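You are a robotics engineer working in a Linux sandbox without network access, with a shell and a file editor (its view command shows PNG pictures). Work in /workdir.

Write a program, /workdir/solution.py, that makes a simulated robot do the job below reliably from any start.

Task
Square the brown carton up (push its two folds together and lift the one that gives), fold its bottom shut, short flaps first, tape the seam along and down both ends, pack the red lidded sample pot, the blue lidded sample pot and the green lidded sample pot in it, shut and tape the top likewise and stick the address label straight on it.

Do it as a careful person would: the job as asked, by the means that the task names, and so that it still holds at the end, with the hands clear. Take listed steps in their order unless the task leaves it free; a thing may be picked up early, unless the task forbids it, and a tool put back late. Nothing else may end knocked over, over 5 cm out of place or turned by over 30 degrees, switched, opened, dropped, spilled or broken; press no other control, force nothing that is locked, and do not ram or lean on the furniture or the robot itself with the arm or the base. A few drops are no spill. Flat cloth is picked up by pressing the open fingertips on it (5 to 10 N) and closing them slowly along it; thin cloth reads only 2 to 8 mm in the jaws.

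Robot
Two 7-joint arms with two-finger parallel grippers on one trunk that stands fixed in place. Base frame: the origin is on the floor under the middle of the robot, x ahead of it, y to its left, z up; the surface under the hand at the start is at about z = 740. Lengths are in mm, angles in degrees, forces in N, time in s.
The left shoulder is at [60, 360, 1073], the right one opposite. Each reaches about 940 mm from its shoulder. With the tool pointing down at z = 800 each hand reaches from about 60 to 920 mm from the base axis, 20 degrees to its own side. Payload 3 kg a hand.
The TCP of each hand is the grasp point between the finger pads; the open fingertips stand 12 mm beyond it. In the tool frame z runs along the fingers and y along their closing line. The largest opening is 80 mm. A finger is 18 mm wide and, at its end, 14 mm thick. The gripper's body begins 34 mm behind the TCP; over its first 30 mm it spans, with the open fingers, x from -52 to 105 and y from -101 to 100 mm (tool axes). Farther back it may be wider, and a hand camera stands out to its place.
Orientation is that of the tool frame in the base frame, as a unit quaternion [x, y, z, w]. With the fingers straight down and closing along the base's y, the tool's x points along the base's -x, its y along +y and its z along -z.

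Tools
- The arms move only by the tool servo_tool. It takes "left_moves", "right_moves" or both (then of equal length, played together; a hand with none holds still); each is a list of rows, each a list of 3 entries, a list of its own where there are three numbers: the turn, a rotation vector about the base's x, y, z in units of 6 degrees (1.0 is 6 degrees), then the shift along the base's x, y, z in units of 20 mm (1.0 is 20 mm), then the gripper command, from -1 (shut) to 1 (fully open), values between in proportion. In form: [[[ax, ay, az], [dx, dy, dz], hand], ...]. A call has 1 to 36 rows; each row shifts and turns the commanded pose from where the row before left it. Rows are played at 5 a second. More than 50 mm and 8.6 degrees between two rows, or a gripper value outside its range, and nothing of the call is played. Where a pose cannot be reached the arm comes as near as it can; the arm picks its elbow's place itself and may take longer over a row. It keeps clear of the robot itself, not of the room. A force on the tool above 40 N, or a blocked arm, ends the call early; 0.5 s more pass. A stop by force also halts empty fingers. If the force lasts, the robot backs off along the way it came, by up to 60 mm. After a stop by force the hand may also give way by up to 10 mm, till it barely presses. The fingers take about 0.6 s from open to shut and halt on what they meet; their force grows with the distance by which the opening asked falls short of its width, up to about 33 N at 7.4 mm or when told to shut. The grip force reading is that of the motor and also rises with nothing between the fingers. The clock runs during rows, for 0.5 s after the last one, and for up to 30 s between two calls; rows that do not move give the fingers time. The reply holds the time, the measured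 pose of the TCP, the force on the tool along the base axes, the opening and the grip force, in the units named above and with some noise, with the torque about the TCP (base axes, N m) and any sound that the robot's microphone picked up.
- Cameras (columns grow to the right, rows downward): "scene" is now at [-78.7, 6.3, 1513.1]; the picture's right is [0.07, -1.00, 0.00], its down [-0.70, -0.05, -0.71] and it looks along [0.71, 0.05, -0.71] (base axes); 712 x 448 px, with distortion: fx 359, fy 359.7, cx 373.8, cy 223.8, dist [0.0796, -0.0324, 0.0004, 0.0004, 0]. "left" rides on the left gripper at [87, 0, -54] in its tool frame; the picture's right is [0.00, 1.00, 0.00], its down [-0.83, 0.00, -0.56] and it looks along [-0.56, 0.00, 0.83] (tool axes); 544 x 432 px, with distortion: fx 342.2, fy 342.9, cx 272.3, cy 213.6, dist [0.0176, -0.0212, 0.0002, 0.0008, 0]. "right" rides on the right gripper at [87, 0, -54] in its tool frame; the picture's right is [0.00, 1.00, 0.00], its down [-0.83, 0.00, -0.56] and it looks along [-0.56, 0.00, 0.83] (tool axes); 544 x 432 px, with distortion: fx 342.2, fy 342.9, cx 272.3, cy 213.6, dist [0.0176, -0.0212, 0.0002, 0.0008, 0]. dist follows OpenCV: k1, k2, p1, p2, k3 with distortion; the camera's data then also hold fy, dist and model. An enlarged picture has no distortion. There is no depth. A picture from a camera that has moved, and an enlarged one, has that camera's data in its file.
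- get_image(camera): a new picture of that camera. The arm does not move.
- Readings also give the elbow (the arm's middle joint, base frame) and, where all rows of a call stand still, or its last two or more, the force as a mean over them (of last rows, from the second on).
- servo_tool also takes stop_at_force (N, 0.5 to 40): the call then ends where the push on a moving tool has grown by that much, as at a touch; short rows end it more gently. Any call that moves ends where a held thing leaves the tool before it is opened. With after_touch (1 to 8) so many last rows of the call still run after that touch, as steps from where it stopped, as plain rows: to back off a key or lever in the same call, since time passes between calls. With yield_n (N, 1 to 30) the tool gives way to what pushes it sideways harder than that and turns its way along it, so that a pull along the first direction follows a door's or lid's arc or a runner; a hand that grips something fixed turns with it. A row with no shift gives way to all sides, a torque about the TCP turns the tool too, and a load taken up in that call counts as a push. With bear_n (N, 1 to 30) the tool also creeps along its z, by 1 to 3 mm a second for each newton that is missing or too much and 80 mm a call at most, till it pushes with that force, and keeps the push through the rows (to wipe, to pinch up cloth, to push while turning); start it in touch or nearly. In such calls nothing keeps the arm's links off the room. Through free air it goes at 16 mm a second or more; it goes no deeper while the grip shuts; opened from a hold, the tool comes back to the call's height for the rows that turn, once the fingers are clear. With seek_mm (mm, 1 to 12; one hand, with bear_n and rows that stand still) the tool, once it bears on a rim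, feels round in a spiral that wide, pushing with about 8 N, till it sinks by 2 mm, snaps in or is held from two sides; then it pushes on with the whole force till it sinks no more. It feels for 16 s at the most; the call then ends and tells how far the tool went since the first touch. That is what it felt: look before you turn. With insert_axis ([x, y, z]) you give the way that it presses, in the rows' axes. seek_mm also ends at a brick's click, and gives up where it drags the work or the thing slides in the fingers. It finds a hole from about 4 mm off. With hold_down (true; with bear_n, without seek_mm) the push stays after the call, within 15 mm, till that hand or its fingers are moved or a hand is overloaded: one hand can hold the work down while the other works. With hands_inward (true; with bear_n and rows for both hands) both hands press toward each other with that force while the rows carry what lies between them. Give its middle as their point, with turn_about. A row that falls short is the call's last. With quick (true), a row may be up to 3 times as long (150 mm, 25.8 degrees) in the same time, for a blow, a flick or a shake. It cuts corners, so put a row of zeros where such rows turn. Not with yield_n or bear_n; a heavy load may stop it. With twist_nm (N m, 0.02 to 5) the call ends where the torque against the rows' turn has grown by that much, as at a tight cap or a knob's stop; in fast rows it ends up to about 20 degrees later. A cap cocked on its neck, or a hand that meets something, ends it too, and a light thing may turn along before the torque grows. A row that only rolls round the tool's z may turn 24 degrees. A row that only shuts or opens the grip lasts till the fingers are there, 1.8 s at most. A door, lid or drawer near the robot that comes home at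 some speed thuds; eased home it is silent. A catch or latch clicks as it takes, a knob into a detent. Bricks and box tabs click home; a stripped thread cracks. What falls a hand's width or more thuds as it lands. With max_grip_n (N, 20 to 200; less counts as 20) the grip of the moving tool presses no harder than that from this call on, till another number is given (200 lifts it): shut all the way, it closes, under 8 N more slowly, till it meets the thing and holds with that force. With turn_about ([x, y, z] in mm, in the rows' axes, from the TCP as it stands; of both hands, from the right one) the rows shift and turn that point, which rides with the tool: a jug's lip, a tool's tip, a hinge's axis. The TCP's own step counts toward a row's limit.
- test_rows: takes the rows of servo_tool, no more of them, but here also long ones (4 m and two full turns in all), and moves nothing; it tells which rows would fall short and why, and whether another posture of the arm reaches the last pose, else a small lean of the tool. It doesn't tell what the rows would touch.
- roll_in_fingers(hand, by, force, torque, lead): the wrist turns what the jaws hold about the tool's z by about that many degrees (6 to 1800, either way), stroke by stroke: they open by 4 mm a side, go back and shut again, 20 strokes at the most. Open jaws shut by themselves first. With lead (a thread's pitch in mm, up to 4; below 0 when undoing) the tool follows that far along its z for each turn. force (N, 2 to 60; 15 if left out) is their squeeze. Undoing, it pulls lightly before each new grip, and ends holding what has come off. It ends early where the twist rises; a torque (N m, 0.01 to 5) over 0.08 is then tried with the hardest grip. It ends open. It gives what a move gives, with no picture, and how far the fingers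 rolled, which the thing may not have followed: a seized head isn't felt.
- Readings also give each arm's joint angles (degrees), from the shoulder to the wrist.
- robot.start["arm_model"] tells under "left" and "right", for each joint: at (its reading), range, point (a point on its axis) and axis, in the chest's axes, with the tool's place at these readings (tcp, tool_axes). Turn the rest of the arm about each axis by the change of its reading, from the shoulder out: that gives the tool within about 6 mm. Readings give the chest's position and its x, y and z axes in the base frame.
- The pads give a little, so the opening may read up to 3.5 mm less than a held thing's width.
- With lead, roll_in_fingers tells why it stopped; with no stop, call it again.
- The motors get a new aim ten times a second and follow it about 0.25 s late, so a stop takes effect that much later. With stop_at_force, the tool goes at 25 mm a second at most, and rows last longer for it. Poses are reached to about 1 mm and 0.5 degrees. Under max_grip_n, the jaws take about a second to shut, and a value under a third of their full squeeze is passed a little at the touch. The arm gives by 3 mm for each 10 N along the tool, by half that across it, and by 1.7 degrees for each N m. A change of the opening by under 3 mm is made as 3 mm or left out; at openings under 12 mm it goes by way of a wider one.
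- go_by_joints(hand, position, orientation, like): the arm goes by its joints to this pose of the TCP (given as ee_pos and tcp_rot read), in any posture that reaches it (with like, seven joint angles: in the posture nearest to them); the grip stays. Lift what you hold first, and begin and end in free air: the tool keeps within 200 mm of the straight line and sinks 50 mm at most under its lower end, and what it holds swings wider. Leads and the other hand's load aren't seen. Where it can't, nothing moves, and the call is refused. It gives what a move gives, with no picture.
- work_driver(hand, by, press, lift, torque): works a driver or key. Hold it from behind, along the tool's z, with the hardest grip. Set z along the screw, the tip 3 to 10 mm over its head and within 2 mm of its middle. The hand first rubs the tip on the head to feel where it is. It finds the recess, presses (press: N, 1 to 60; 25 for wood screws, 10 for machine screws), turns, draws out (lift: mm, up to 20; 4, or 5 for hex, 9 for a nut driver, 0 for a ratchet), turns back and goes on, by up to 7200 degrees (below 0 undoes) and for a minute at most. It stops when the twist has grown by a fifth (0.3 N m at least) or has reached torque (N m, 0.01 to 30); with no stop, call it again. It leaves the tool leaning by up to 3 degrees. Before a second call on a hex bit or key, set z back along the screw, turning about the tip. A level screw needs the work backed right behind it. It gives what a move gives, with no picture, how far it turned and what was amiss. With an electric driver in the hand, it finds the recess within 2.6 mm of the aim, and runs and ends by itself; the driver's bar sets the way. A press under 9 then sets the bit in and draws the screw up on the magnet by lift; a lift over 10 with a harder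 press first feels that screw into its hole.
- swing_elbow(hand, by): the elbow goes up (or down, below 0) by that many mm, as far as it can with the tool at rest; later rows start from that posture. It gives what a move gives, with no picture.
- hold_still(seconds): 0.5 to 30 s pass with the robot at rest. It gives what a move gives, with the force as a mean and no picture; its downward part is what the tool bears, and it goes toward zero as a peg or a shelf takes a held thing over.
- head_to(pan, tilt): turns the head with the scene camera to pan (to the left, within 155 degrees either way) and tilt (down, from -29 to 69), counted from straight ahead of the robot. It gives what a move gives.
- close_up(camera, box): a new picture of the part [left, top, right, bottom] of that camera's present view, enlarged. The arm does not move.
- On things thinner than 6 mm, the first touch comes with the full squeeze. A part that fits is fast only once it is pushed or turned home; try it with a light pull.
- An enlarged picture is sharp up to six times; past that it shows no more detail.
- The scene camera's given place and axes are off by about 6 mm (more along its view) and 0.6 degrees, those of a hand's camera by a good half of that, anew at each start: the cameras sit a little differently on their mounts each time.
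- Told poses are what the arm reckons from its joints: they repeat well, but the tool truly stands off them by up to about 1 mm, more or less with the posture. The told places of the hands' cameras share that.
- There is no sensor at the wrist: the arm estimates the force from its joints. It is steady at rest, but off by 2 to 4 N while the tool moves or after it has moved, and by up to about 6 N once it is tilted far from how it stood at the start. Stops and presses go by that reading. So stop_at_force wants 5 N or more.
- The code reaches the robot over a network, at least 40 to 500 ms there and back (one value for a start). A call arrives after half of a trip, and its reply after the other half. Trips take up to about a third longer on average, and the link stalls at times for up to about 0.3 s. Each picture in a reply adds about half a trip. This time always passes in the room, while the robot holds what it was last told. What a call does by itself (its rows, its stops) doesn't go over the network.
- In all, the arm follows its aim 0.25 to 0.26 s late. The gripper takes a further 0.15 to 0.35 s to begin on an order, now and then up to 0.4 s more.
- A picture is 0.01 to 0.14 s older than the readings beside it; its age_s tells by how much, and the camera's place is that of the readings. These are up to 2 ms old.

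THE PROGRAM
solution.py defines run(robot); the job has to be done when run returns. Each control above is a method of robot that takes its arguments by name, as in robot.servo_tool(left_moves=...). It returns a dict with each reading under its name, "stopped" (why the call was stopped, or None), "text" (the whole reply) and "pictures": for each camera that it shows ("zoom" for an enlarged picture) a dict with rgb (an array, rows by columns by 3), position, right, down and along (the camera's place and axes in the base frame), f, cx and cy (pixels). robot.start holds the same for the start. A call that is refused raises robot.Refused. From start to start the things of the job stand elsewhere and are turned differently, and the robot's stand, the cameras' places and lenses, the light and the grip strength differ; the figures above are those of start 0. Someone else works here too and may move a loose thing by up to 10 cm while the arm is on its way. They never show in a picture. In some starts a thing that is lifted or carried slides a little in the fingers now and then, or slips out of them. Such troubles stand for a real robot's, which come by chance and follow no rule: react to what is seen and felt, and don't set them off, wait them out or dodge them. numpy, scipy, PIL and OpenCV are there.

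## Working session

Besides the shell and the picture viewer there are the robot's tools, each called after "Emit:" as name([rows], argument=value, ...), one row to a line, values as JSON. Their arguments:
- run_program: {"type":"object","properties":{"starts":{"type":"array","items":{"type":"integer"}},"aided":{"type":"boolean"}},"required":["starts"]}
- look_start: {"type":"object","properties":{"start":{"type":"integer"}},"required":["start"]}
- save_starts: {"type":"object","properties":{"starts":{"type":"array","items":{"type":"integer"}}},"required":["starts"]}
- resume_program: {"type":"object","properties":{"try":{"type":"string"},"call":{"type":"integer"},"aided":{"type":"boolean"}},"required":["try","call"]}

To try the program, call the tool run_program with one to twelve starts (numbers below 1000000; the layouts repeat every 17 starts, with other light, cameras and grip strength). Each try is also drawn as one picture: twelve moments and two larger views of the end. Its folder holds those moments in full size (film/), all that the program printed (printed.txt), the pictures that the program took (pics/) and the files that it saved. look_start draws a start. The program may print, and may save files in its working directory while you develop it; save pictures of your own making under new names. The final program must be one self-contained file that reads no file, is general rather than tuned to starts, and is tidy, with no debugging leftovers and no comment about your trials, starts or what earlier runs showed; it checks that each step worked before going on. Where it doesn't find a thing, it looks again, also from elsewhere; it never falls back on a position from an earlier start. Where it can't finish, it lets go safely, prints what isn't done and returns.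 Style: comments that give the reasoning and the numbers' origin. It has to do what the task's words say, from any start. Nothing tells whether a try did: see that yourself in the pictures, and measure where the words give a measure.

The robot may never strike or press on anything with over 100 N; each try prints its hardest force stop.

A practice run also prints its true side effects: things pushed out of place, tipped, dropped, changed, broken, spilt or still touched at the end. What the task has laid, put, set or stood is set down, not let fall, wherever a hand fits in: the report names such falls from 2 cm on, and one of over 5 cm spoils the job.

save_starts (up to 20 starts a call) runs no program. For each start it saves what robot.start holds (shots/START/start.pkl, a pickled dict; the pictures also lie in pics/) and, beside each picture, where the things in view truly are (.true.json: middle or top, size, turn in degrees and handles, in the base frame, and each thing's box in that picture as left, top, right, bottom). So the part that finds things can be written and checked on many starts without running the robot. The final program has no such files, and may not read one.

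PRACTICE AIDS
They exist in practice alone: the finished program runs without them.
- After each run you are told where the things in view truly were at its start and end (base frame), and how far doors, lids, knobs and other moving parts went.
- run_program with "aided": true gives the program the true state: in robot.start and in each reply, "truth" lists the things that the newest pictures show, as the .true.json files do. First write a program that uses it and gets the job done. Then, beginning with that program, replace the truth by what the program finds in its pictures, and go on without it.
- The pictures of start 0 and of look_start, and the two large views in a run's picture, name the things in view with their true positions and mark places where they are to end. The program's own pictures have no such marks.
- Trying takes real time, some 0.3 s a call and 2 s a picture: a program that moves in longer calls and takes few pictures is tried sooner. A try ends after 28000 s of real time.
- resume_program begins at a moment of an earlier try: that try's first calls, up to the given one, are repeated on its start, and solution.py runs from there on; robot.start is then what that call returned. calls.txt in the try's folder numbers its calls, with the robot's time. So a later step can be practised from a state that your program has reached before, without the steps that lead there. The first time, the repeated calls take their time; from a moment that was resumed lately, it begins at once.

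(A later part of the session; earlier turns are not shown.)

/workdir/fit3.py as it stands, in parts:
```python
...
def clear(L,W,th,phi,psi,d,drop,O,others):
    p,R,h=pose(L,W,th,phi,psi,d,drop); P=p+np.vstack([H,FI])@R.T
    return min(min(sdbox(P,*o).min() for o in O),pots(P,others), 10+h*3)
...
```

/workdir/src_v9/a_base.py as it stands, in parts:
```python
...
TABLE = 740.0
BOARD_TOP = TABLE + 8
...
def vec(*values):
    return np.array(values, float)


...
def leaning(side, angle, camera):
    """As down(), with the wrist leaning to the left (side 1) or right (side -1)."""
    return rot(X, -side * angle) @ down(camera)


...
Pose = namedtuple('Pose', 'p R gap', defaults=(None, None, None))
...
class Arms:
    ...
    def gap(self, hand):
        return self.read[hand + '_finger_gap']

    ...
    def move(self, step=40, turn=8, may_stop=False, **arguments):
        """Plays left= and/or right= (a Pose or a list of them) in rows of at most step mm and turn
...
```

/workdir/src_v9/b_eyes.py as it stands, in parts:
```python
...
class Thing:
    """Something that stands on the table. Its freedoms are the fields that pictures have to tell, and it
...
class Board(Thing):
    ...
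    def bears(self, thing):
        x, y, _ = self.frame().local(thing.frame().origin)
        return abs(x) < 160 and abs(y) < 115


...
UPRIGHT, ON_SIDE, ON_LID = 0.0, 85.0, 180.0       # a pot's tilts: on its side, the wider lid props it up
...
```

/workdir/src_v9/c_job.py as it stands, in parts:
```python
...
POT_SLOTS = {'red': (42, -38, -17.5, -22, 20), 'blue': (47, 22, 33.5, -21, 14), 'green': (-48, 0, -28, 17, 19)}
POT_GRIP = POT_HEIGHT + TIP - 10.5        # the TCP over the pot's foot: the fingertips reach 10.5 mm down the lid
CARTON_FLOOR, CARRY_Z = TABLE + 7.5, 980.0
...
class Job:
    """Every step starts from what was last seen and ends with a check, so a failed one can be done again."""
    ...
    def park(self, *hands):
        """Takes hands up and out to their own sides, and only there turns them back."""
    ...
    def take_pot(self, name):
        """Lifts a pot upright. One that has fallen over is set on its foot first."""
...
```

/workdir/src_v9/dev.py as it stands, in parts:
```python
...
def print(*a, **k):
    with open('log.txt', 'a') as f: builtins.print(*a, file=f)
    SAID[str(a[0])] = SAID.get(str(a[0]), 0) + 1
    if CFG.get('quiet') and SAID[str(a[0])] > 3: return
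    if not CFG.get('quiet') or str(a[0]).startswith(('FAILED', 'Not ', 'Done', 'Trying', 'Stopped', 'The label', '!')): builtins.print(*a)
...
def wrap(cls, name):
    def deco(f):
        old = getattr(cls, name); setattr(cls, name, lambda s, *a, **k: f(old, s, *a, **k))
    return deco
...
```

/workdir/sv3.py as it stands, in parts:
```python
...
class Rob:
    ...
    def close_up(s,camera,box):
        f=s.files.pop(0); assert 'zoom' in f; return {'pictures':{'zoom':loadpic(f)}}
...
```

```bash
cd /workdir && sed -n 655,994p src/c_job.py; sed -n 120,191p src/dev.py
```

```text
    # ---- tape

    def seal(self):
        """Shuts the long flaps and tapes them. They hold if both edges of the strip are seen to lie level,
        since a flap that sprang open would take its edge up with it."""
        if not self.strip_laid:
            self.hold_seam(self.shut_in_turn() if self.carton.right < -20 else self.shut_together())
            self.tape()
        self.strip_laid = False
        carton = self.carton = replace(self.look(replace(self.carton, **ALL_SHUT)), **ALL_SHUT)
        seam = Tape(carton.x, carton.y, carton.yaw, CREASE_Z[carton.rests_on] + CARD / 2)
        strip = self.eyes.find([seam], self.eyes.take(SIDE, carton.middle()), 0, 6)
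        require(strip, 'the tape does not hold the flaps')
        aside = max(abs(seam.frame().local(strip.frame().point(end, 0, 0))[1]) for end in (-HALF_L, HALF_L))
        require(aside < TAPE_ASIDE, 'the tape lies beside the seam')
        print(f'The tape lies within {aside:.0f} mm of the seam.')

    def tape(self):
        """Tapes the seam while the left hand holds the carton, a second time if the first strip is in doubt."""
        arms, hold = self.arms, self.arms.aim['left']
        self.fetch_gun()
        arms.move(left=hold, right=self.gun_pose(115, 40, -10))
        arms.nudge('left', -np.clip((16 - arms.force('left')[2]) / STIFFNESS, 0, 4) * Z)
        require(arms.force('left')[2] > 10, 'the left hand does not hold the carton against the pull of the tape')
        for halfway in (self.hold_side, lambda: None):
            self.strip_laid = self.lay_strip(halfway)
            if self.inspect_gun() < TAPE_ASIDE and self.strip_laid:
                break
        else:
            raise Failed('the tape does not run along the seam from wall to wall in one piece')
        self.return_gun()
        arms.nudge('left', vec(0, 20, 40), step=15)
        self.park()

    def gun_pose(self, x, z, lean, frame=None):
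        """The roller's axle at x and z from the middle of the seam, the handle leaning toward the robot."""
        frame = frame or self.top_frame()
        gun = frame.R @ rot(-Y, lean) @ np.column_stack([-Z, X, -Y])
        return self.gun.correct(Pose(frame.point(x, 0, z + CARD / 2) - gun @ ROLLER, gun @ DOWN))

    def pick_gun(self):
        def grip_of(gun):
            rest = gun.frame(gun.foot + HANDLE_HEIGHT - 2)
            return Pose(rest.point(GUN_GRIP, 0, 0), rest.R @ DOWN, 44)

        self.park('right')
        # The head's weight twists the grip with 0.3 N m, nearly all that weak jaws hold: no jerk on top of it.
        self.pick('tape gun', grip_of, np.r_[np.cumsum(steps(4, 20, 2)), 170])
        return grip_of(self.homes['tape gun'])

    def fetch_gun(self):
        for _ in range(3):
            grip = self.pick_gun()
            self.gun, self.release = Held(0, 0, 0, self.loose['tape gun'], grip), self.return_gun
            self.arms.move(right=Pose(vec(650, grip.p[1] + 60, self.gun_pose(0, 40, 0).p[2])), step=20)
            self.inspect_gun()
            if max(-self.gun.x, self.gun.y) < 10:       # else the pads are too far back, or half off the handle
                return
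            self.return_gun()
        raise Failed('the tape gun does not stay in the fingers')

    def inspect_gun(self):
        """Held upright and to the right of the scene camera, where the hand does not hide it, the gun shows
        how it sits in the fingers. Returns how far its roller has slid across the seam since the last time."""
        aside = Frame((STATION_X, -145, self.top_frame().origin[2]), 0)
        self.arms.move(right=self.gun_pose(115, 40, -10, aside), step=20)
        before = replace(self.gun, hand=self.arms.aim['right'])
        views = self.eyes.take((), before.hand.p, 260)
        seen = self.eyes.in_hand(before, views, range(-66, 7, 6), range(-6, 25, 6))
        require(seen, 'the tape gun sits badly in the hand')
        self.gun, roller = seen, DOWN.T @ ROLLER
        return abs((seen.place_of(roller) - before.place_of(roller)) @ self.top_frame().R[:, 1])

    def return_gun(self):
        arms, high = self.arms, self.gun_pose(0, 70, 0).p[2]
        x, y, z = arms.aim['right'].p
        arms.move(right=[Pose(vec(x, y, max(z, high))), Pose(vec(min(x, 620), self.carton.y - 200, high))])
        self.put_back('tape gun', self.gun.correct(self.gun.grip), 250)

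    def tidy_gun(self):
        """Brings the gun to its place if it has slipped out on the way back there."""
        if 'tape gun' in self.homes:
            self.put_back('tape gun', self.pick_gun(), 170)
            self.park()
            require('tape gun' not in self.homes, 'the tape gun has slipped out again')

    def lower_gun(self, z):
        """Lowers the roller 10 mm behind the far wall. Nothing is in its way there unless the gun slides down
        in the fingers. Then the table catches it, if the carton is not raised on its flaps."""
        arms, path = self.arms, [self.gun_pose(126, 30, -5), self.gun_pose(126, z, -5)]
        # The force reading may be off by 6 N: three times that is a sure touch.
        if arms.move(right=path, step=20, turn=4, may_stop=True) or arms.force('right')[2] > 18:
            if arms.gap('right') > 10 and self.carton.rests_on == 'bottom':
                self.retake_gun()
            raise Failed('the tape gun does not hang free behind the carton')

    def retake_gun(self):
        """The gun stands on the table, held by the end of its handle, which is no grip to carry it by. The
        fingers loosen by 2 mm a side, which keeps it upright, and slide down to 3 mm over their old place."""
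        arms = self.arms
        self.gun = replace(self.gun, x=0, y=0, yaw=0)
        standing = self.gun_pose(126, TABLE + 14 - self.top_frame().origin[2], -5)
        arms.move(right=Pose(gap=Gun.width + 4))
        arms.move(right=standing, step=5, stop_at_force=12, may_stop=True)
        arms.move(right=Pose(gap=0))
        arms.move(right=self.gun_pose(126, 70, -5), step=20)
        self.inspect_gun()

    def lay_strip(self, halfway):
        """Rolls one strip up the far wall, along the seam and down the near wall, and pulls it off there.
        Returns whether it was heard to run off the roll (a rip every 30 mm) all the way and to part only then.

        The roller touches a wall with its axle at x = 116 and the top at z = 12.5; the tape takes from about
        5 N on. It ends about 8 mm short of the walls' middle, to keep off the tails of the other seam."""
        arms, tail = self.arms, -42

        def roll(*points, step=5):
            arms.sounds.clear()
            arms.move(right=[self.gun_pose(*point) for point in points], step=step, turn=4)
            return set(arms.sounds)

        self.lower_gun(tail)
        free_force, free_torque = arms.force('right')[2], arms.torque('right')[1]
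        # A push across the gun pries weak jaws open before the tape takes. It still grows as they are pried
        # further, so it deepens till the tape is heard. That needs a moment at rest, and the roller sinks by
        # a fifth of the way that the gun gives.
        x, far = 108, set()
        for z, deeper in ((tail, 24), (tail + 14, 12), (tail + 28, 6)):
            for x in range(x, x - deeper - 1, -6):
                if roll(*[(x, z + (112 - x) / 5, -5)] * 3):
                    break
            far.update(arms.sounds)
            require(far, 'the tape does not take on the far wall')
        # The jaws cannot force the roller over an edge, so it goes round through the air and draws the tape
        # after it. Held back at the far edge it would twist the wrist by -0.8 N m, against +0.4 on the top.
        top = roll((125, -10, -5), (124, 10, -15), (113, 19, -15), (101, 19, -15), (99, 8, -15), (87, 8, -15))
        require(arms.torque('right')[1] > free_torque - 0.2, 'the tape gun is caught at the far edge')
        # The push on the top, meant to be 9 N, tells better than a picture how far the gun juts from the hand.
        missing = 9 - (arms.force('right')[2] - free_force)
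        self.gun = replace(self.gun, x=self.gun.x + np.clip(missing / STIFFNESS, -4, 4))
        top |= roll((87, 8, -15), (30, 8, -10))
        halfway()
        top |= roll((-50, 8, 0), (-90, 8, 0), (-100, 9, 0))
        # On the near wall the gun lies level and pushes lengthwise: a push across it would add to the
        # leverage of its own weight and pry weak jaws open.
        top |= roll((-112, 13, 0), *np.linspace((-122, 6, 20), (-124, -10, 86), 12), step=10)
        for x in (-110, -107, -104):
            near = roll((-122, -10, 86), (x, -10, 86), (x, tail, 86))
            if near:
                break
        roll((-130, tail, 60), (-140, -26, 40), (-150, -10, 20), (-140, 50, 0), (-110, 70, 0), step=10)
        return far == top == near == {'rip'}

    # ---- pots

    def pack(self):
        """A pot that slips out over the carton lands in it, so a second try begins with a look inside."""
        inside = self.pots_inside() if 'red pot' in self.homes else set()
        self.park()
        for colour in POT_SLOTS:
            if f'{colour} pot' in self.loose and colour not in inside:
                self.pack_pot(colour)
            self.loose.pop(f'{colour} pot', None)
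        self.park('right')
        require(self.pots_inside() == set(POT_SLOTS), 'a pot is not in the carton')

    def pots_inside(self):
        """The colours of the lids in the carton. One counts from 150 square mm on, which is half of what the
        rim of a pot shows that has fallen on its head."""
        carton, spacing = self.look(self.carton), 3
        level = carton.frame(CARTON_FLOOR + POT_HEIGHT / 2)
        grid = product(*(steps(-size / 2, size / 2, spacing) for size in (LENGTH, WIDTH)))
        points = np.array([level.point(x, y, 0) for x, y in grid])
        return {colour for view in self.eyes.take(SIDE, carton.middle()) for colour in POT_SLOTS
                if view.in_hue(points[view.shows(points, carton.solids())], colour) * spacing ** 2 > 150}

    def pot_grip(self, pot):
        """A pot that stands is taken by its top, with the hand turned as little as lets the open fingers down
        beside it without touching other things. One that lies is taken by its lid, the camera on that side."""
        if pot.tilt == ON_SIDE:
            turn = nearest(pot.yaw - 180, 0, 360)
            if not -165 < turn < 110:       # past the wrist's range
                turn = nearest(turn, 0, 180)
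            return Pose(pot.solids()[0].centre + 5 * Z, rot(Z, turn) @ DOWN, 64)
        at = pot.frame(pot.foot + POT_GRIP).origin
        R = leaning(1, POT_SLOTS[pot.colour][-1] if pot.tilt == UPRIGHT else 0, -Y)
        tips = np.array(list(product((-13, 0, 13), (-47, -30, 30, 47), [TIP])))
        turns = sorted(range(-75, 76, 15), key=abs)
        others = self.others(pot)
        blocked = [hidden(at + tips @ (rot(Z, turn) @ R).T, at + 9999 * Z, others).sum() for turn in turns]
        return Pose(at, rot(Z, turns[np.argmin(blocked)]) @ R, 58)

    def take_pot(self, name):
        """Lifts a pot upright. One that has fallen over is set on its foot first."""
        for _ in range(5):
            self.arms.move(right=Pose(vec(*self.pot_grip(self.loose[name]).p[:2], CARRY_Z + 20), down(-Y)))
            pot = self.pick(name, self.pot_grip, [CARRY_Z - BOARD_TOP - POT_GRIP])
            if pot.tilt == UPRIGHT:
                return
            self.right_pot(pot)
        raise Failed(f'the {name} cannot be set on its foot')

    def right_pot(self, pot):
        """Tips a fallen pot by 65 degrees, the most that keeps the gripper off the board, and lets it settle:
        from its lid onto its side, or from there onto its foot. If its lid points away from the camera it is
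        only laid down the other way round. At the board's near left corner, the wrist clears the gun.
        The heights are those of the TCP when the pot's lowest rim just reaches the board."""
        (x, y, _), heading = self.board.frame().point(-130, 65, 0), 70
        if pot.tilt == ON_LID or self.pot_grip(pot).R[:, 0] @ pot.frame().R[:, 0] > 0:
            lean, height, tilt, yaw = 65, 43, ON_SIDE if pot.tilt == ON_LID else UPRIGHT, heading
        else:
            lean, height, tilt, yaw = 0, 30, ON_SIDE, heading + 180
        pose = Pose(vec(x, y, BOARD_TOP + height), rot(Z, heading) @ rot(Y, -lean) @ down(X), 64)
        self.loose[pot.name] = Pot(x, y, yaw, pot.colour, tilt=tilt)
        self.put_back(pot.name, pose, 190)

    def pack_pot(self, colour):
        """Takes a pot by its lid with leaning fingers and lowers it in tilted, till its foot is 7 mm over the
        floor: the gripper is too wide to go deeper into the carton."""
        arms, name, drop = self.arms, f'{colour} pot', 7
        x, y, heading, tilt, lean = POT_SLOTS[colour]
        R = leaning(1, lean, -Y)

        def back_on_board():
            arms.move(right=Pose(vec(*arms.aim['right'].p[:2], CARRY_Z)))
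            self.put_back(name, self.pot_grip(self.loose[name]), 190)

        self.take_pot(name)
        self.release = back_on_board
        if not self.eyes.still_there(self.carton, self.eyes.take((), self.carton.middle())):
            self.look(self.carton, ['left'])        # the gripper brushes the carton if a pot stands close to it
            self.park('left')
        frame, tilted = self.top_frame(), rot(Z, heading) @ rot(Y, tilt)
        foot = vec(x, y, drop + POT_RADIUS * abs(sind(tilt)))
        foot += rot(Z, heading) @ X * np.sign(tilt) * POT_RADIUS * (1 - cosd(tilt))
        at = frame.point(*(foot + tilted @ Z * POT_GRIP)) + (CARTON_FLOOR - frame.origin[2]) * Z
        arms.move(right=[Pose(vec(*at[:2], CARRY_Z), frame.R @ rot(Z, heading) @ R), Pose(R=frame.R @ tilted @ R)])
        arms.move(right=Pose(at + 25 * Z), step=20)
        arms.move(right=Pose(at), step=5)
        self.release = None
        arms.move(right=Pose(gap=60))
        arms.move(right=Pose(vec(*at[:2], CARRY_Z + 10)), step=20)

    # ---- label

    def dab(self, x, y, z):
        """The right hand's shut fingertips over the top, leaning away from the left hand."""
        return self.top_frame().tips((x, y, z + CARD / 2), rot(Z, 40) @ leaning(-1, 30, -Y), 0, x=FINGER)

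    def lay_label(self):
        """Pinches the label's free end, peels it up and lays it along the top, far end first. The right
        hand pins that end down, so that the label stays behind when the left one lets go."""
        arms, top = self.arms, self.top_frame()

        def pinch(frame, x, y, z, gap, dip=42):
            """Places the tip of the lower finger, which takes 14 mm of the 30 that jut out of the feeder.
            With less dip, the wrist cannot bend up far enough."""
            return frame.tips((x - LABEL_LENGTH / 2 + 14, y, z), rot(Y, dip - 90) @ down(Y), gap, y=-gap / 2)

        def poses(feeder):
            frame = feeder.frame(FEEDER_TOP)
            return [view_pose(frame.origin, feeder.yaw, 12, 300), view_pose(frame.origin, feeder.yaw, 12, 190),
                    pinch(frame, -60, 0, 6, 50)]

        def lay(x, z, gap=0):
            return held.correct(pinch(top, x, LABEL_ASIDE, z, gap, 45))

        def back_on_feeder():
            arms.nudge('left', 100 * Z)
            arms.move(left=[pinch(feeder, 10, 0, 170, 0), pinch(feeder, 0, 0, 20, 0)], step=20)
            arms.move(left=[pinch(feeder, 0, 0, 10, 30)] * 3 + [pinch(feeder, -60, 0, 20, 30)], step=10)

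        self.park()
        self.feeder = self.approach('left', self.feeder, poses, ELBOW_OUT)
        feeder = self.feeder.frame(FEEDER_TOP)
        arms.move(left=[pinch(feeder, -30, 0, -15, 34), pinch(feeder, -3, 0, -15, 34)], step=10)
        # The lower finger rises almost straight up as the jaws shut; on its own slant it would shove the feeder.
        arms.move(left=[pinch(feeder, 4 - 7 * part, 0, 11 - 26 * part, 34 * part) for part in steps(1, 0, 0.125)[1:]])
        arms.move(left=Pose(gap=0))
        self.release = back_on_feeder
        arms.move(left=pinch(feeder, 6, 0, 35, 0), step=5)
        arms.move(left=pinch(feeder, 10, 0, 170, 0), step=15)
        # In the fingers it points along them and droops by about 7 degrees.
        held = Held(0, 0, 0, self.feeder.label(), pinch(feeder, 0, 0, 0, 0, -7))
        arms.go_by_joints('left', lay(8, 150), ELBOW_OUT)
        for heading, tilt in ((150, 35), (120, 45)):
            arms.move(left=lay(8, 120), right=view_pose(top.point(-10, LABEL_ASIDE, 80), heading, tilt, 260), step=25)
            views = self.eyes.take(['right'])
            seen = self.eyes.in_hand(replace(held, hand=arms.aim['left']), views, range(-12, 13, 6), (-6, 0, 6))
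            if seen:
                break
        require(seen, 'the label is not in the hand')
        held = seen
        arms.move(left=lay(8, 70), right=self.dab(80, -110, 120), step=15)
        self.release = None
        arms.move(left=[lay(8, 36), lay(4, 25), lay(1, 19)], step=5)
        arms.move(right=self.dab(38, 12, 25), step=25)
        arms.move(right=self.dab(38, 12, -4), step=5)       # about 9 N
        arms.move(left=[lay(-3, 16, 10)] * 3 + [lay(-19, 18, 10), lay(-33, 26, 10)], step=4)
        arms.move(left=lay(-60, 90, 10), step=20)

    def press_label(self):
        """Dabs the label down from end to end, since wiping would drag the carton, and measures how it lies."""
        arms = self.arms
        self.park('left')
        arms.move(right=self.dab(38, 12, 12), step=8)
        arms.move(right=[self.dab(x, LABEL_ASIDE, z) for x in (38, 12, -12, -38) for z in (12, -4, -4, -4, 12)], step=6)
        arms.move(right=self.dab(0, -60, 100))
        carton = self.look(self.carton)
        guess = Label(carton.x, carton.y, carton.yaw, CREASE_Z['bottom'] + CARD / 2)
        label = self.eyes.find([guess], self.eyes.take(SIDE), 60, 30)
        require(label, 'the label is not on the carton')
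        print(f'The label lies {abs(label.yaw - carton.yaw):.0f} degrees off the line of the carton.')

    def push_back(self):
        """The carton's near end juts over the table's edge; two fingers on its top slide it back."""
        arms, top, by = self.arms, self.top_frame(), FINAL_X - self.carton.x

        def pose(x, z):
            return shifted(top.tips((0, 0, z + CARD / 2), DOWN, 80), x * X)

        self.park('left')
        arms.move(right=[pose(0, 100), pose(0, 15)])
        arms.move(right=[pose(0, -5), pose(by, -5), pose(by, 15)], step=6)       # about 7 N
        self.park()
        require(self.look(replace(self.carton, x=FINAL_X)).x > FINAL_X - 20, 'the carton did not slide')
        self.park()


def run(robot):
    job = Job(robot)
    plan = job.plan()
    for index, (_, step) in enumerate(plan):
        try:
            job.attempt(step)
        except (Failed, robot.Refused) as trouble:
            print(f'Stopped, as {trouble}. Not done: {"; ".join(name for name, _ in plan[index:])}.')
            return
    print('Done.')
    LOOKS.append(dict(kind=k.pop('kind', who[-1]), who=who, n=r.n, stage=STAGE[0], read={k: v for k, v in s.arms.read.items() if k not in ('pictures', 'truth', 'arm_model')}, shots=r.shots, T=copy.deepcopy(r.T), mounts=s.mounts.copy(), known=s.known.copy(), carton=JOB[0].carton and JOB[0].carton.__dict__, expected=JOB[0].expected and JOB[0].expected.__dict__))
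    pickle.dump(LOOKS, open('looks.pkl', 'wb')); return v
@wrap(Eyes, 'refine')
def _(old, s, *a, **k):
    o = old(s, *a, **k); s.shares = o[1]; s.seen = o[0]; return o
@wrap(Eyes, 'find')
def _(old, s, guesses, views, reach=36, turn=12, fixed=()):
    o = old(s, guesses, views, reach, turn, fixed); t = s.seen[0]
    if not o or not isinstance(t, Carton): print('   find' if o else '! not found', caller()[-1], show(t), 'q %.2f best %.2f' % (s.shares[0], max(fitness(t.solids(), [v], 3, fixed)[0, 0] for v in views)))
    return o
@wrap(Eyes, 'still_there')
def _(old, s, *a, **k):
    o = old(s, *a, **k); print('   still' if o else '! gone', show(s.seen[0]), 'q %.2f d %.1f' % (s.shares[0], s.seen[0].apart(a[0]))); return o
@wrap(Eyes, 'in_hand')
def _(old, s, *a, **k):
    o = old(s, *a, **k)
    if o and isinstance(o.thing, Gun): o = replace(o, x=o.x + CFG.get('gunx', 0))
    print('   in hand' if o else '! not in hand', show(o or s.seen[0]), 'q %.2f' % s.shares[0]); return o
@wrap(Job, 'inspect_gun')
def _(old, s):
    o = old(s); print('!   roller moved' if o > 7 else '    roller moved', '%.1f' % o); return o
@wrap(Job, 'look')
def _(old, s, *a, **k):
    o = old(s, *a, **k); t = show(o); print('!  look' if '<<<' in t else '   look', caller()[-1], t, 'q %.2f' % s.eyes.shares[0]); return o
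def snap(job, kind):
    a = job.arms; job.eyes.take(['right']); LOOKS[-1]['kind'] = kind
    T = a.robot.T; R, p = a.attitude('right'), a.place('right')
    if kind.startswith('gun') and 'red tape gun' in T:
        g = T['red tape gun']; h, c = R.T @ (vec(*g['handles'][0]) - p), R.T @ (vec(*g['centre']) - p); d = h - c; yaw = -np.degrees(np.arctan2(d[2], d[0])); t = h - rot(Y, yaw) @ vec(GUN_GRIP, 0, -2); v = vec(t[0], t[2], yaw)
        ch = abs(v - GUN[0]).max() if kind != 'gun lifted' else abs(v).max() - 1; GUN[0] = v
        print('!   slid' if ch > 2.2 or abs(h[1]) > 3 else '   ', kind, v, 'y %.0f' % h[1], a.gap('right'), 'FL', a.force('left'), T.get('brown carton', {}).get('centre'))
    if kind.startswith('pot'):
        for n, t in T.items():
            if 'pot' in n and t['centre'][2] > 880: v = R.T @ (vec(*t['centre']) - p); print('!   slid' if abs(v - (-6.5, 0, 22)).max() > 4 else '   ', kind, v, t.get('tilt'), a.gap('right'))
Job.snap = snap
@wrap(Arms, 'move')
def _(old, s, *a, **k):
    o = old(s, *a, **k)
    lines = [x.lineno for x in traceback.extract_stack()]
    for key in [k for k in CFG if k.startswith('fail')]:
        if CFG[key] in lines: CFG[key] = -1; raise Failed('injected ' + key)
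    return o
def pack_(x):
    if dataclasses.is_dataclass(x): return ('thing', type(x).__name__, x.__dict__)
    return {k: pack_(v) for k, v in x.items()} if isinstance(x, dict) else x
def unpack_(x):
    if isinstance(x, tuple) and x and isinstance(x[0], str) and x[0] == 'thing': return globals()[x[1]](**x[2])
    return {k: unpack_(v) for k, v in x.items()} if isinstance(x, dict) else x
if CFG.get('exp'): exec(open('/workdir/exp.py').read())
def run(robot):
    st = pickle.load(open(CFG['state'], 'rb')) if CFG.get('state') else None
    p = Proxy(robot, st['n'] if st else 0); p.fmax = {h: 0 for h in SIDE}
    if st and 'left_ee_pos' not in p.start: p.start = st['read']
    job = JOB[0] = Job(p)
    if st:
        job.arms.aim = {h: Pose(*v) for h, v in st['aim'].items()}
        job.__dict__.update(unpack_(st['job'])); job.eyes.mounts[:], job.eyes.known = st['eyes']
    for i, (name, step) in enumerate(job.plan()):
        if st and i < st['i']: continue
        if i >= CFG.get('stop', 99): return
        if i:
            d = pack_({k: v for k, v in job.__dict__.items() if k not in ('arms', 'eyes', 'release', 'gun')})
            pickle.dump(dict(i=i, n=p.n, job=d, aim={h: tuple(v) for h, v in job.arms.aim.items()}, read={k: v for k, v in job.arms.read.items() if k not in ('pictures', 'truth')},
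                             eyes=(job.eyes.mounts, job.eyes.known)), open('state%02d.pkl' % i, 'wb'))
        STAGE[0] = name; p.fmax = {h: 0 for h in SIDE}
        print('%d %s [call %d t%.0f]' % (i, name, p.n, job.arms.read.get('time', 0)))
        try: job.attempt(step, int(CFG.get('tries', 3)))
        except Exception as e:
            print('FAILED', i, traceback.format_exc(limit=-3)[-900:] if not isinstance(e, Failed) else (e, [f.lineno for f in traceback.extract_tb(e.__traceback__)][1:]))
            p.get_image(camera='scene'); p.close_up(camera='scene', box=[280, 110, 520, 290]); return
        print('   fmax %.0f %.0f' % tuple(p.fmax.values()), job.arms.sounds or ''); job.arms.sounds.clear()
    print('Done.')
```

```bash
cd /workdir && ls -d runs/*start159 && for d in runs/*start159; do echo == $d; cat $d/printed.txt | head; done; cat exp.py | head -40
cat > exp.py <<'E'
# Stages the case of a pot that stands somewhere else than the program believes, in the glare.
def true_pot(s, colour):
    s.arms.robot.T = {}; s.arms.robot.close_up(camera='scene', box=[330, 130, 650, 370]); return s.arms.robot.T.get(colour + ' lidded sample pot')
def put(s, x, y, R, height, gap=64):
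    a = s.arms
    a.move(right=Pose(vec(x, y, CARRY_Z), R))
    a.move(right=Pose(vec(x, y, height + 25)), step=20); a.move(right=Pose(vec(x, y, height)), step=5)
    a.move(right=Pose(gap=gap))
    a.move(right=[Pose(vec(x, y, height + 25) - 25 * R[:, 2]), Pose(vec(x, y, CARRY_Z))], step=15)
LOG = []
@wrap(Job, 'right_pot')
def _(old, s, pot):
    LOG.append('righting %d' % pot.tilt); return old(s, pot)
@wrap(Job, 'seek')
def _(old, s, *a):
    o = old(s, *a); LOG.append('seek->%d' % o.tilt); return o
@wrap(Job, 'approach')
def _(old, s, *a):
    o = old(s, *a); LOG.append('approach->%d' % o.tilt); return o
def experiment(s):
    name = 'blue pot'; home = s.loose[name]
    for (px, py), belief in (((607, -328), None), ((607, -328), ON_LID), ((612, -322), None)):
        s.take_pot(name); s.homes.pop(name, None)
        foot = BOARD_TOP if s.board.bears(Thing(px, py)) else TABLE
        put(s, px, py, leaning(1, POT_SLOTS['blue'][-1], -Y), foot + POT_GRIP + 2)
        s.park('right'); t = true_pot(s, 'blue'); LOG.clear()
        s.loose[name] = home if belief is None else replace(home, x=px, y=py, tilt=belief, foot=foot)
        try: s.take_pot(name)
        finally: print('! staged', (px, py), belief, t and (t['centre'], t.get('tilt')), LOG, 'gap %.1f' % s.arms.gap('right'))
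        s.homes.pop(name, None)
        put(s, home.x, home.y, leaning(1, POT_SLOTS['blue'][-1], -Y), BOARD_TOP + POT_GRIP + 2); s.loose[name] = home
        s.park('right')
Job.plan = lambda s: [('survey', s.survey), ('pots', lambda: (s.park(), experiment(s)))]
E
./mk quiet exp=1 tries=1
```

```text
runs/158_start159
runs/159_start159
runs/160_start159
== runs/158_start159
The tape lies within 0 mm of the seam.
Trying again: the blue pot does not stay in its place.
Trying again: the blue pot does not stay in its place.
Stopped, as the blue pot does not stay in its place. Not done: pack the pots; fold the short top flaps; shut and tape the top; lay the label on; press the label down; push the carton back from the edge; leave the tape gun in its place.
== runs/159_start159
! tape gun ['1 views d0.8 t', '1 views d1.0 t']
! red pot ['1 views d0.6 t0.0', '1 views d0.5 t0.0']
! not found seek blue pot [ 574.8 -242.4 0. ] q 0.86 best 0.75
! blue pot ['1 views d0.8 t0.0', '1 views d3.5 t180.0']
! green pot ['1 views d0.8 t0.0', '1 views d1.3 t0.0']
! label feeder ['1 views d0.8 t', '1 views d1.4 t']
FAILED 1 (Failed(Failed('end')), [909, 50])
== runs/160_start159
The tape lies within 0 mm of the seam.
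The tape lies within 1 mm of the seam.
The label lies 0 degrees off the line of the carton.
Done.
# Exercises the searches that begin from the other sides.
def probe(s, things):
    for t, hand in things:
        out = []
        for again in (1, 2):
            n = len(LOOKS)
            try:
                u = s.seek(replace(t, x=t.x + 40, y=t.y - 60), hand, again); out.append('%d views d%.1f t%s' % (len(LOOKS) - n, u.apart(t), getattr(u, 'tilt', '')))
            except Exception as e: out.append(repr(e))
        s.park(hand); print('! ' + t.name, out)
@wrap(Job, 'square')
def _(old, s):
    probe(s, [(t, 'right') for t in s.loose.values()] + [(s.feeder, 'left')]); raise KeyboardInterrupt if False else Failed('end')
```

Emit:
run_program(starts=[159], aided=true)

```text
start 159: the program ran to its end; ended at 226 s after 116 calls; force stops 0; side effects: none; picture: runs/161_start159/film.png
truly, at the start (base frame, mm): brown carton middle [690.0, 52.0, 742.0], turned -93.0 degrees; red lidded sample pot middle [574.0, -245.0, 770.0], turned -87.0 degrees; brown carton inside top [641.0, 54.0, 813.0], turned -93.0 degrees; blue lidded sample pot middle [654.0, -240.0, 770.0], turned -87.0 degrees; green lidded sample pot middle [734.0, -236.0, 770.0], turned -87.0 degrees; address label middle [723.0, 316.0, 823.0], turned -128.0 degrees; brown carton left bottom flap middle [605.0, 86.0, 748.0], turned to 0.0 degrees (shut 90.0, open 0.0); label feeder middle [749.0, 296.0, 785.0], turned -128.0 degrees; brown carton front bottom flap middle [599.0, 56.0, 742.0], turned to 0.0 degrees (shut 90.0, open 0.0); brown carton left wall middle [692.0, 82.0, 748.0], turned to 2.0 degrees (shut 90.0, open 0.0); label board middle [737.0, 306.0,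 744.0], turned -128.0 degrees; brown carton left top flap middle [779.0, 78.0, 748.0], turned to 0.0 degrees (shut 90.0, open 0.0); brown carton front top flap middle [782.0, 48.0, 742.0], turned to 0.0 degrees (shut 90.0, open 0.0); brown carton back bottom flap middle [593.0, -83.0, 751.0], turned to 0.0 degrees (shut 90.0, open 0.0); brown carton back wall middle [684.0, -88.0, 751.0], turned to 178.0 degrees (shut 90.0, open 0.0); brown carton right bottom flap middle [595.0, -114.0, 744.0], turned to -0.0 degrees (shut 90.0, open 0.0)
truly, at the end (base frame, mm): brown carton middle [690.0, 52.0, 742.0], turned -93.0 degrees; red lidded sample pot middle [575.0, -245.0, 770.0], turned -87.0 degrees; brown carton inside top [641.0, 54.0, 813.0], turned -93.0 degrees; blue lidded sample pot middle [654.0, -238.0, 770.0], turned -86.0 degrees; green lidded sample pot middle [734.0, -235.0, 770.0], turned -87.0 degrees; address label middle [723.0, 316.0, 823.0], turned -128.0 degrees; red tape gun middle [700.0, -362.0, 777.0], turned 3.0 degrees; label feeder middle [749.0, 296.0, 785.0], turned -128.0 degrees; sample board middle [704.0, -322.0, 744.0], turned -87.0 degrees; label board middle [737.0, 306.0, 744.0], turned -128.0 degrees; brown carton right bottom flap middle [595.0, -114.0, 744.0], turned to -0.0 degrees (shut 90.0, open 0.0); brown carton back bottom flap middle [593.0, -83.0, 751.0], turned to 0.0 degrees (shut 90.0, open 0.0); brown carton right wall middle [682.0, -118.0, 744.0], turned to 2.0 degrees (shut 90.0, open 0.0); brown carton back wall middle [684.0, -88.0, 751.0], turned to 178.0 degrees (shut 90.0, open 0.0); brown carton left bottom flap middle [605.0, 86.0, 748.0], turned to 0.0 degrees (shut 90.0, open 0.0); brown carton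 right top flap middle [770.0, -122.0, 744.0], turned to -0.0 degrees (shut 90.0, open 0.0)
truly, parts that move: brown carton left bottom flap turns from 90 (shut) to 0 (open) degrees: 0 at the start, 0 to 0 on the way, 0 at the end; brown carton front bottom flap turns from 90 (shut) to 0 (open) degrees: 0 at the start, 0 to 0 on the way, 0 at the end; brown carton left wall turns from 90 (shut) to 0 (open) degrees: 2 at the start, 2 to 2 on the way, 2 at the end; brown carton left top flap turns from 90 (shut) to 0 (open) degrees: 0 at the start, 0 to 0 on the way, 0 at the end; brown carton front top flap turns from 90 (shut) to 0 (open) degrees: 0 at the start, 0 to 0 on the way, 0 at the end; brown carton back bottom flap turns from 90 (shut) to 0 (open) degrees: 0 at the start, 0 to 0 on the way, 0 at the end; brown carton back wall turns from 90 (shut) to 0 (open) degrees: 178 at the start, 178 to 178 on the way, 178 at the end; brown carton right bottom flap turns from 90 (shut) to 0 (open) degrees: -0 at the start, -0 to -0 on the way, -0 at the end
! not found approach blue pot [ 701. -267.8 0. ] err [95. 60.2 0. ] <<< q 0.09 best 0.54
! not found seek blue pot [ 574.6 -242.4 0. ] err [-31.4 85.6 0. ] <<< q 0.88 best 0.77
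! staged (607, -328) None ([606.0, -328.0, 770.0], 0) ['seek->180', 'approach->0'] gap 46.9
! staged (607, -328) 180.0 ([607.0, -330.0, 770.0], 0) ['approach->0'] gap 46.9
! not found approach blue pot [ 686.1 -268. 0. ] err [74.1 55. 0. ] <<< q 0.06 best 0.56
! staged (612, -322) None ([612.0, -323.0, 770.0], 0) ['seek->180', 'approach->0'] gap 46.9
Done.
```

```bash
cd /workdir && cp solution_v9.py solution.py
```

```text
(no output)
```

```bash
cd /workdir && cmp solution.py solution_v9.py && echo "final v9 in place"
```

```text
final v9 in place
```

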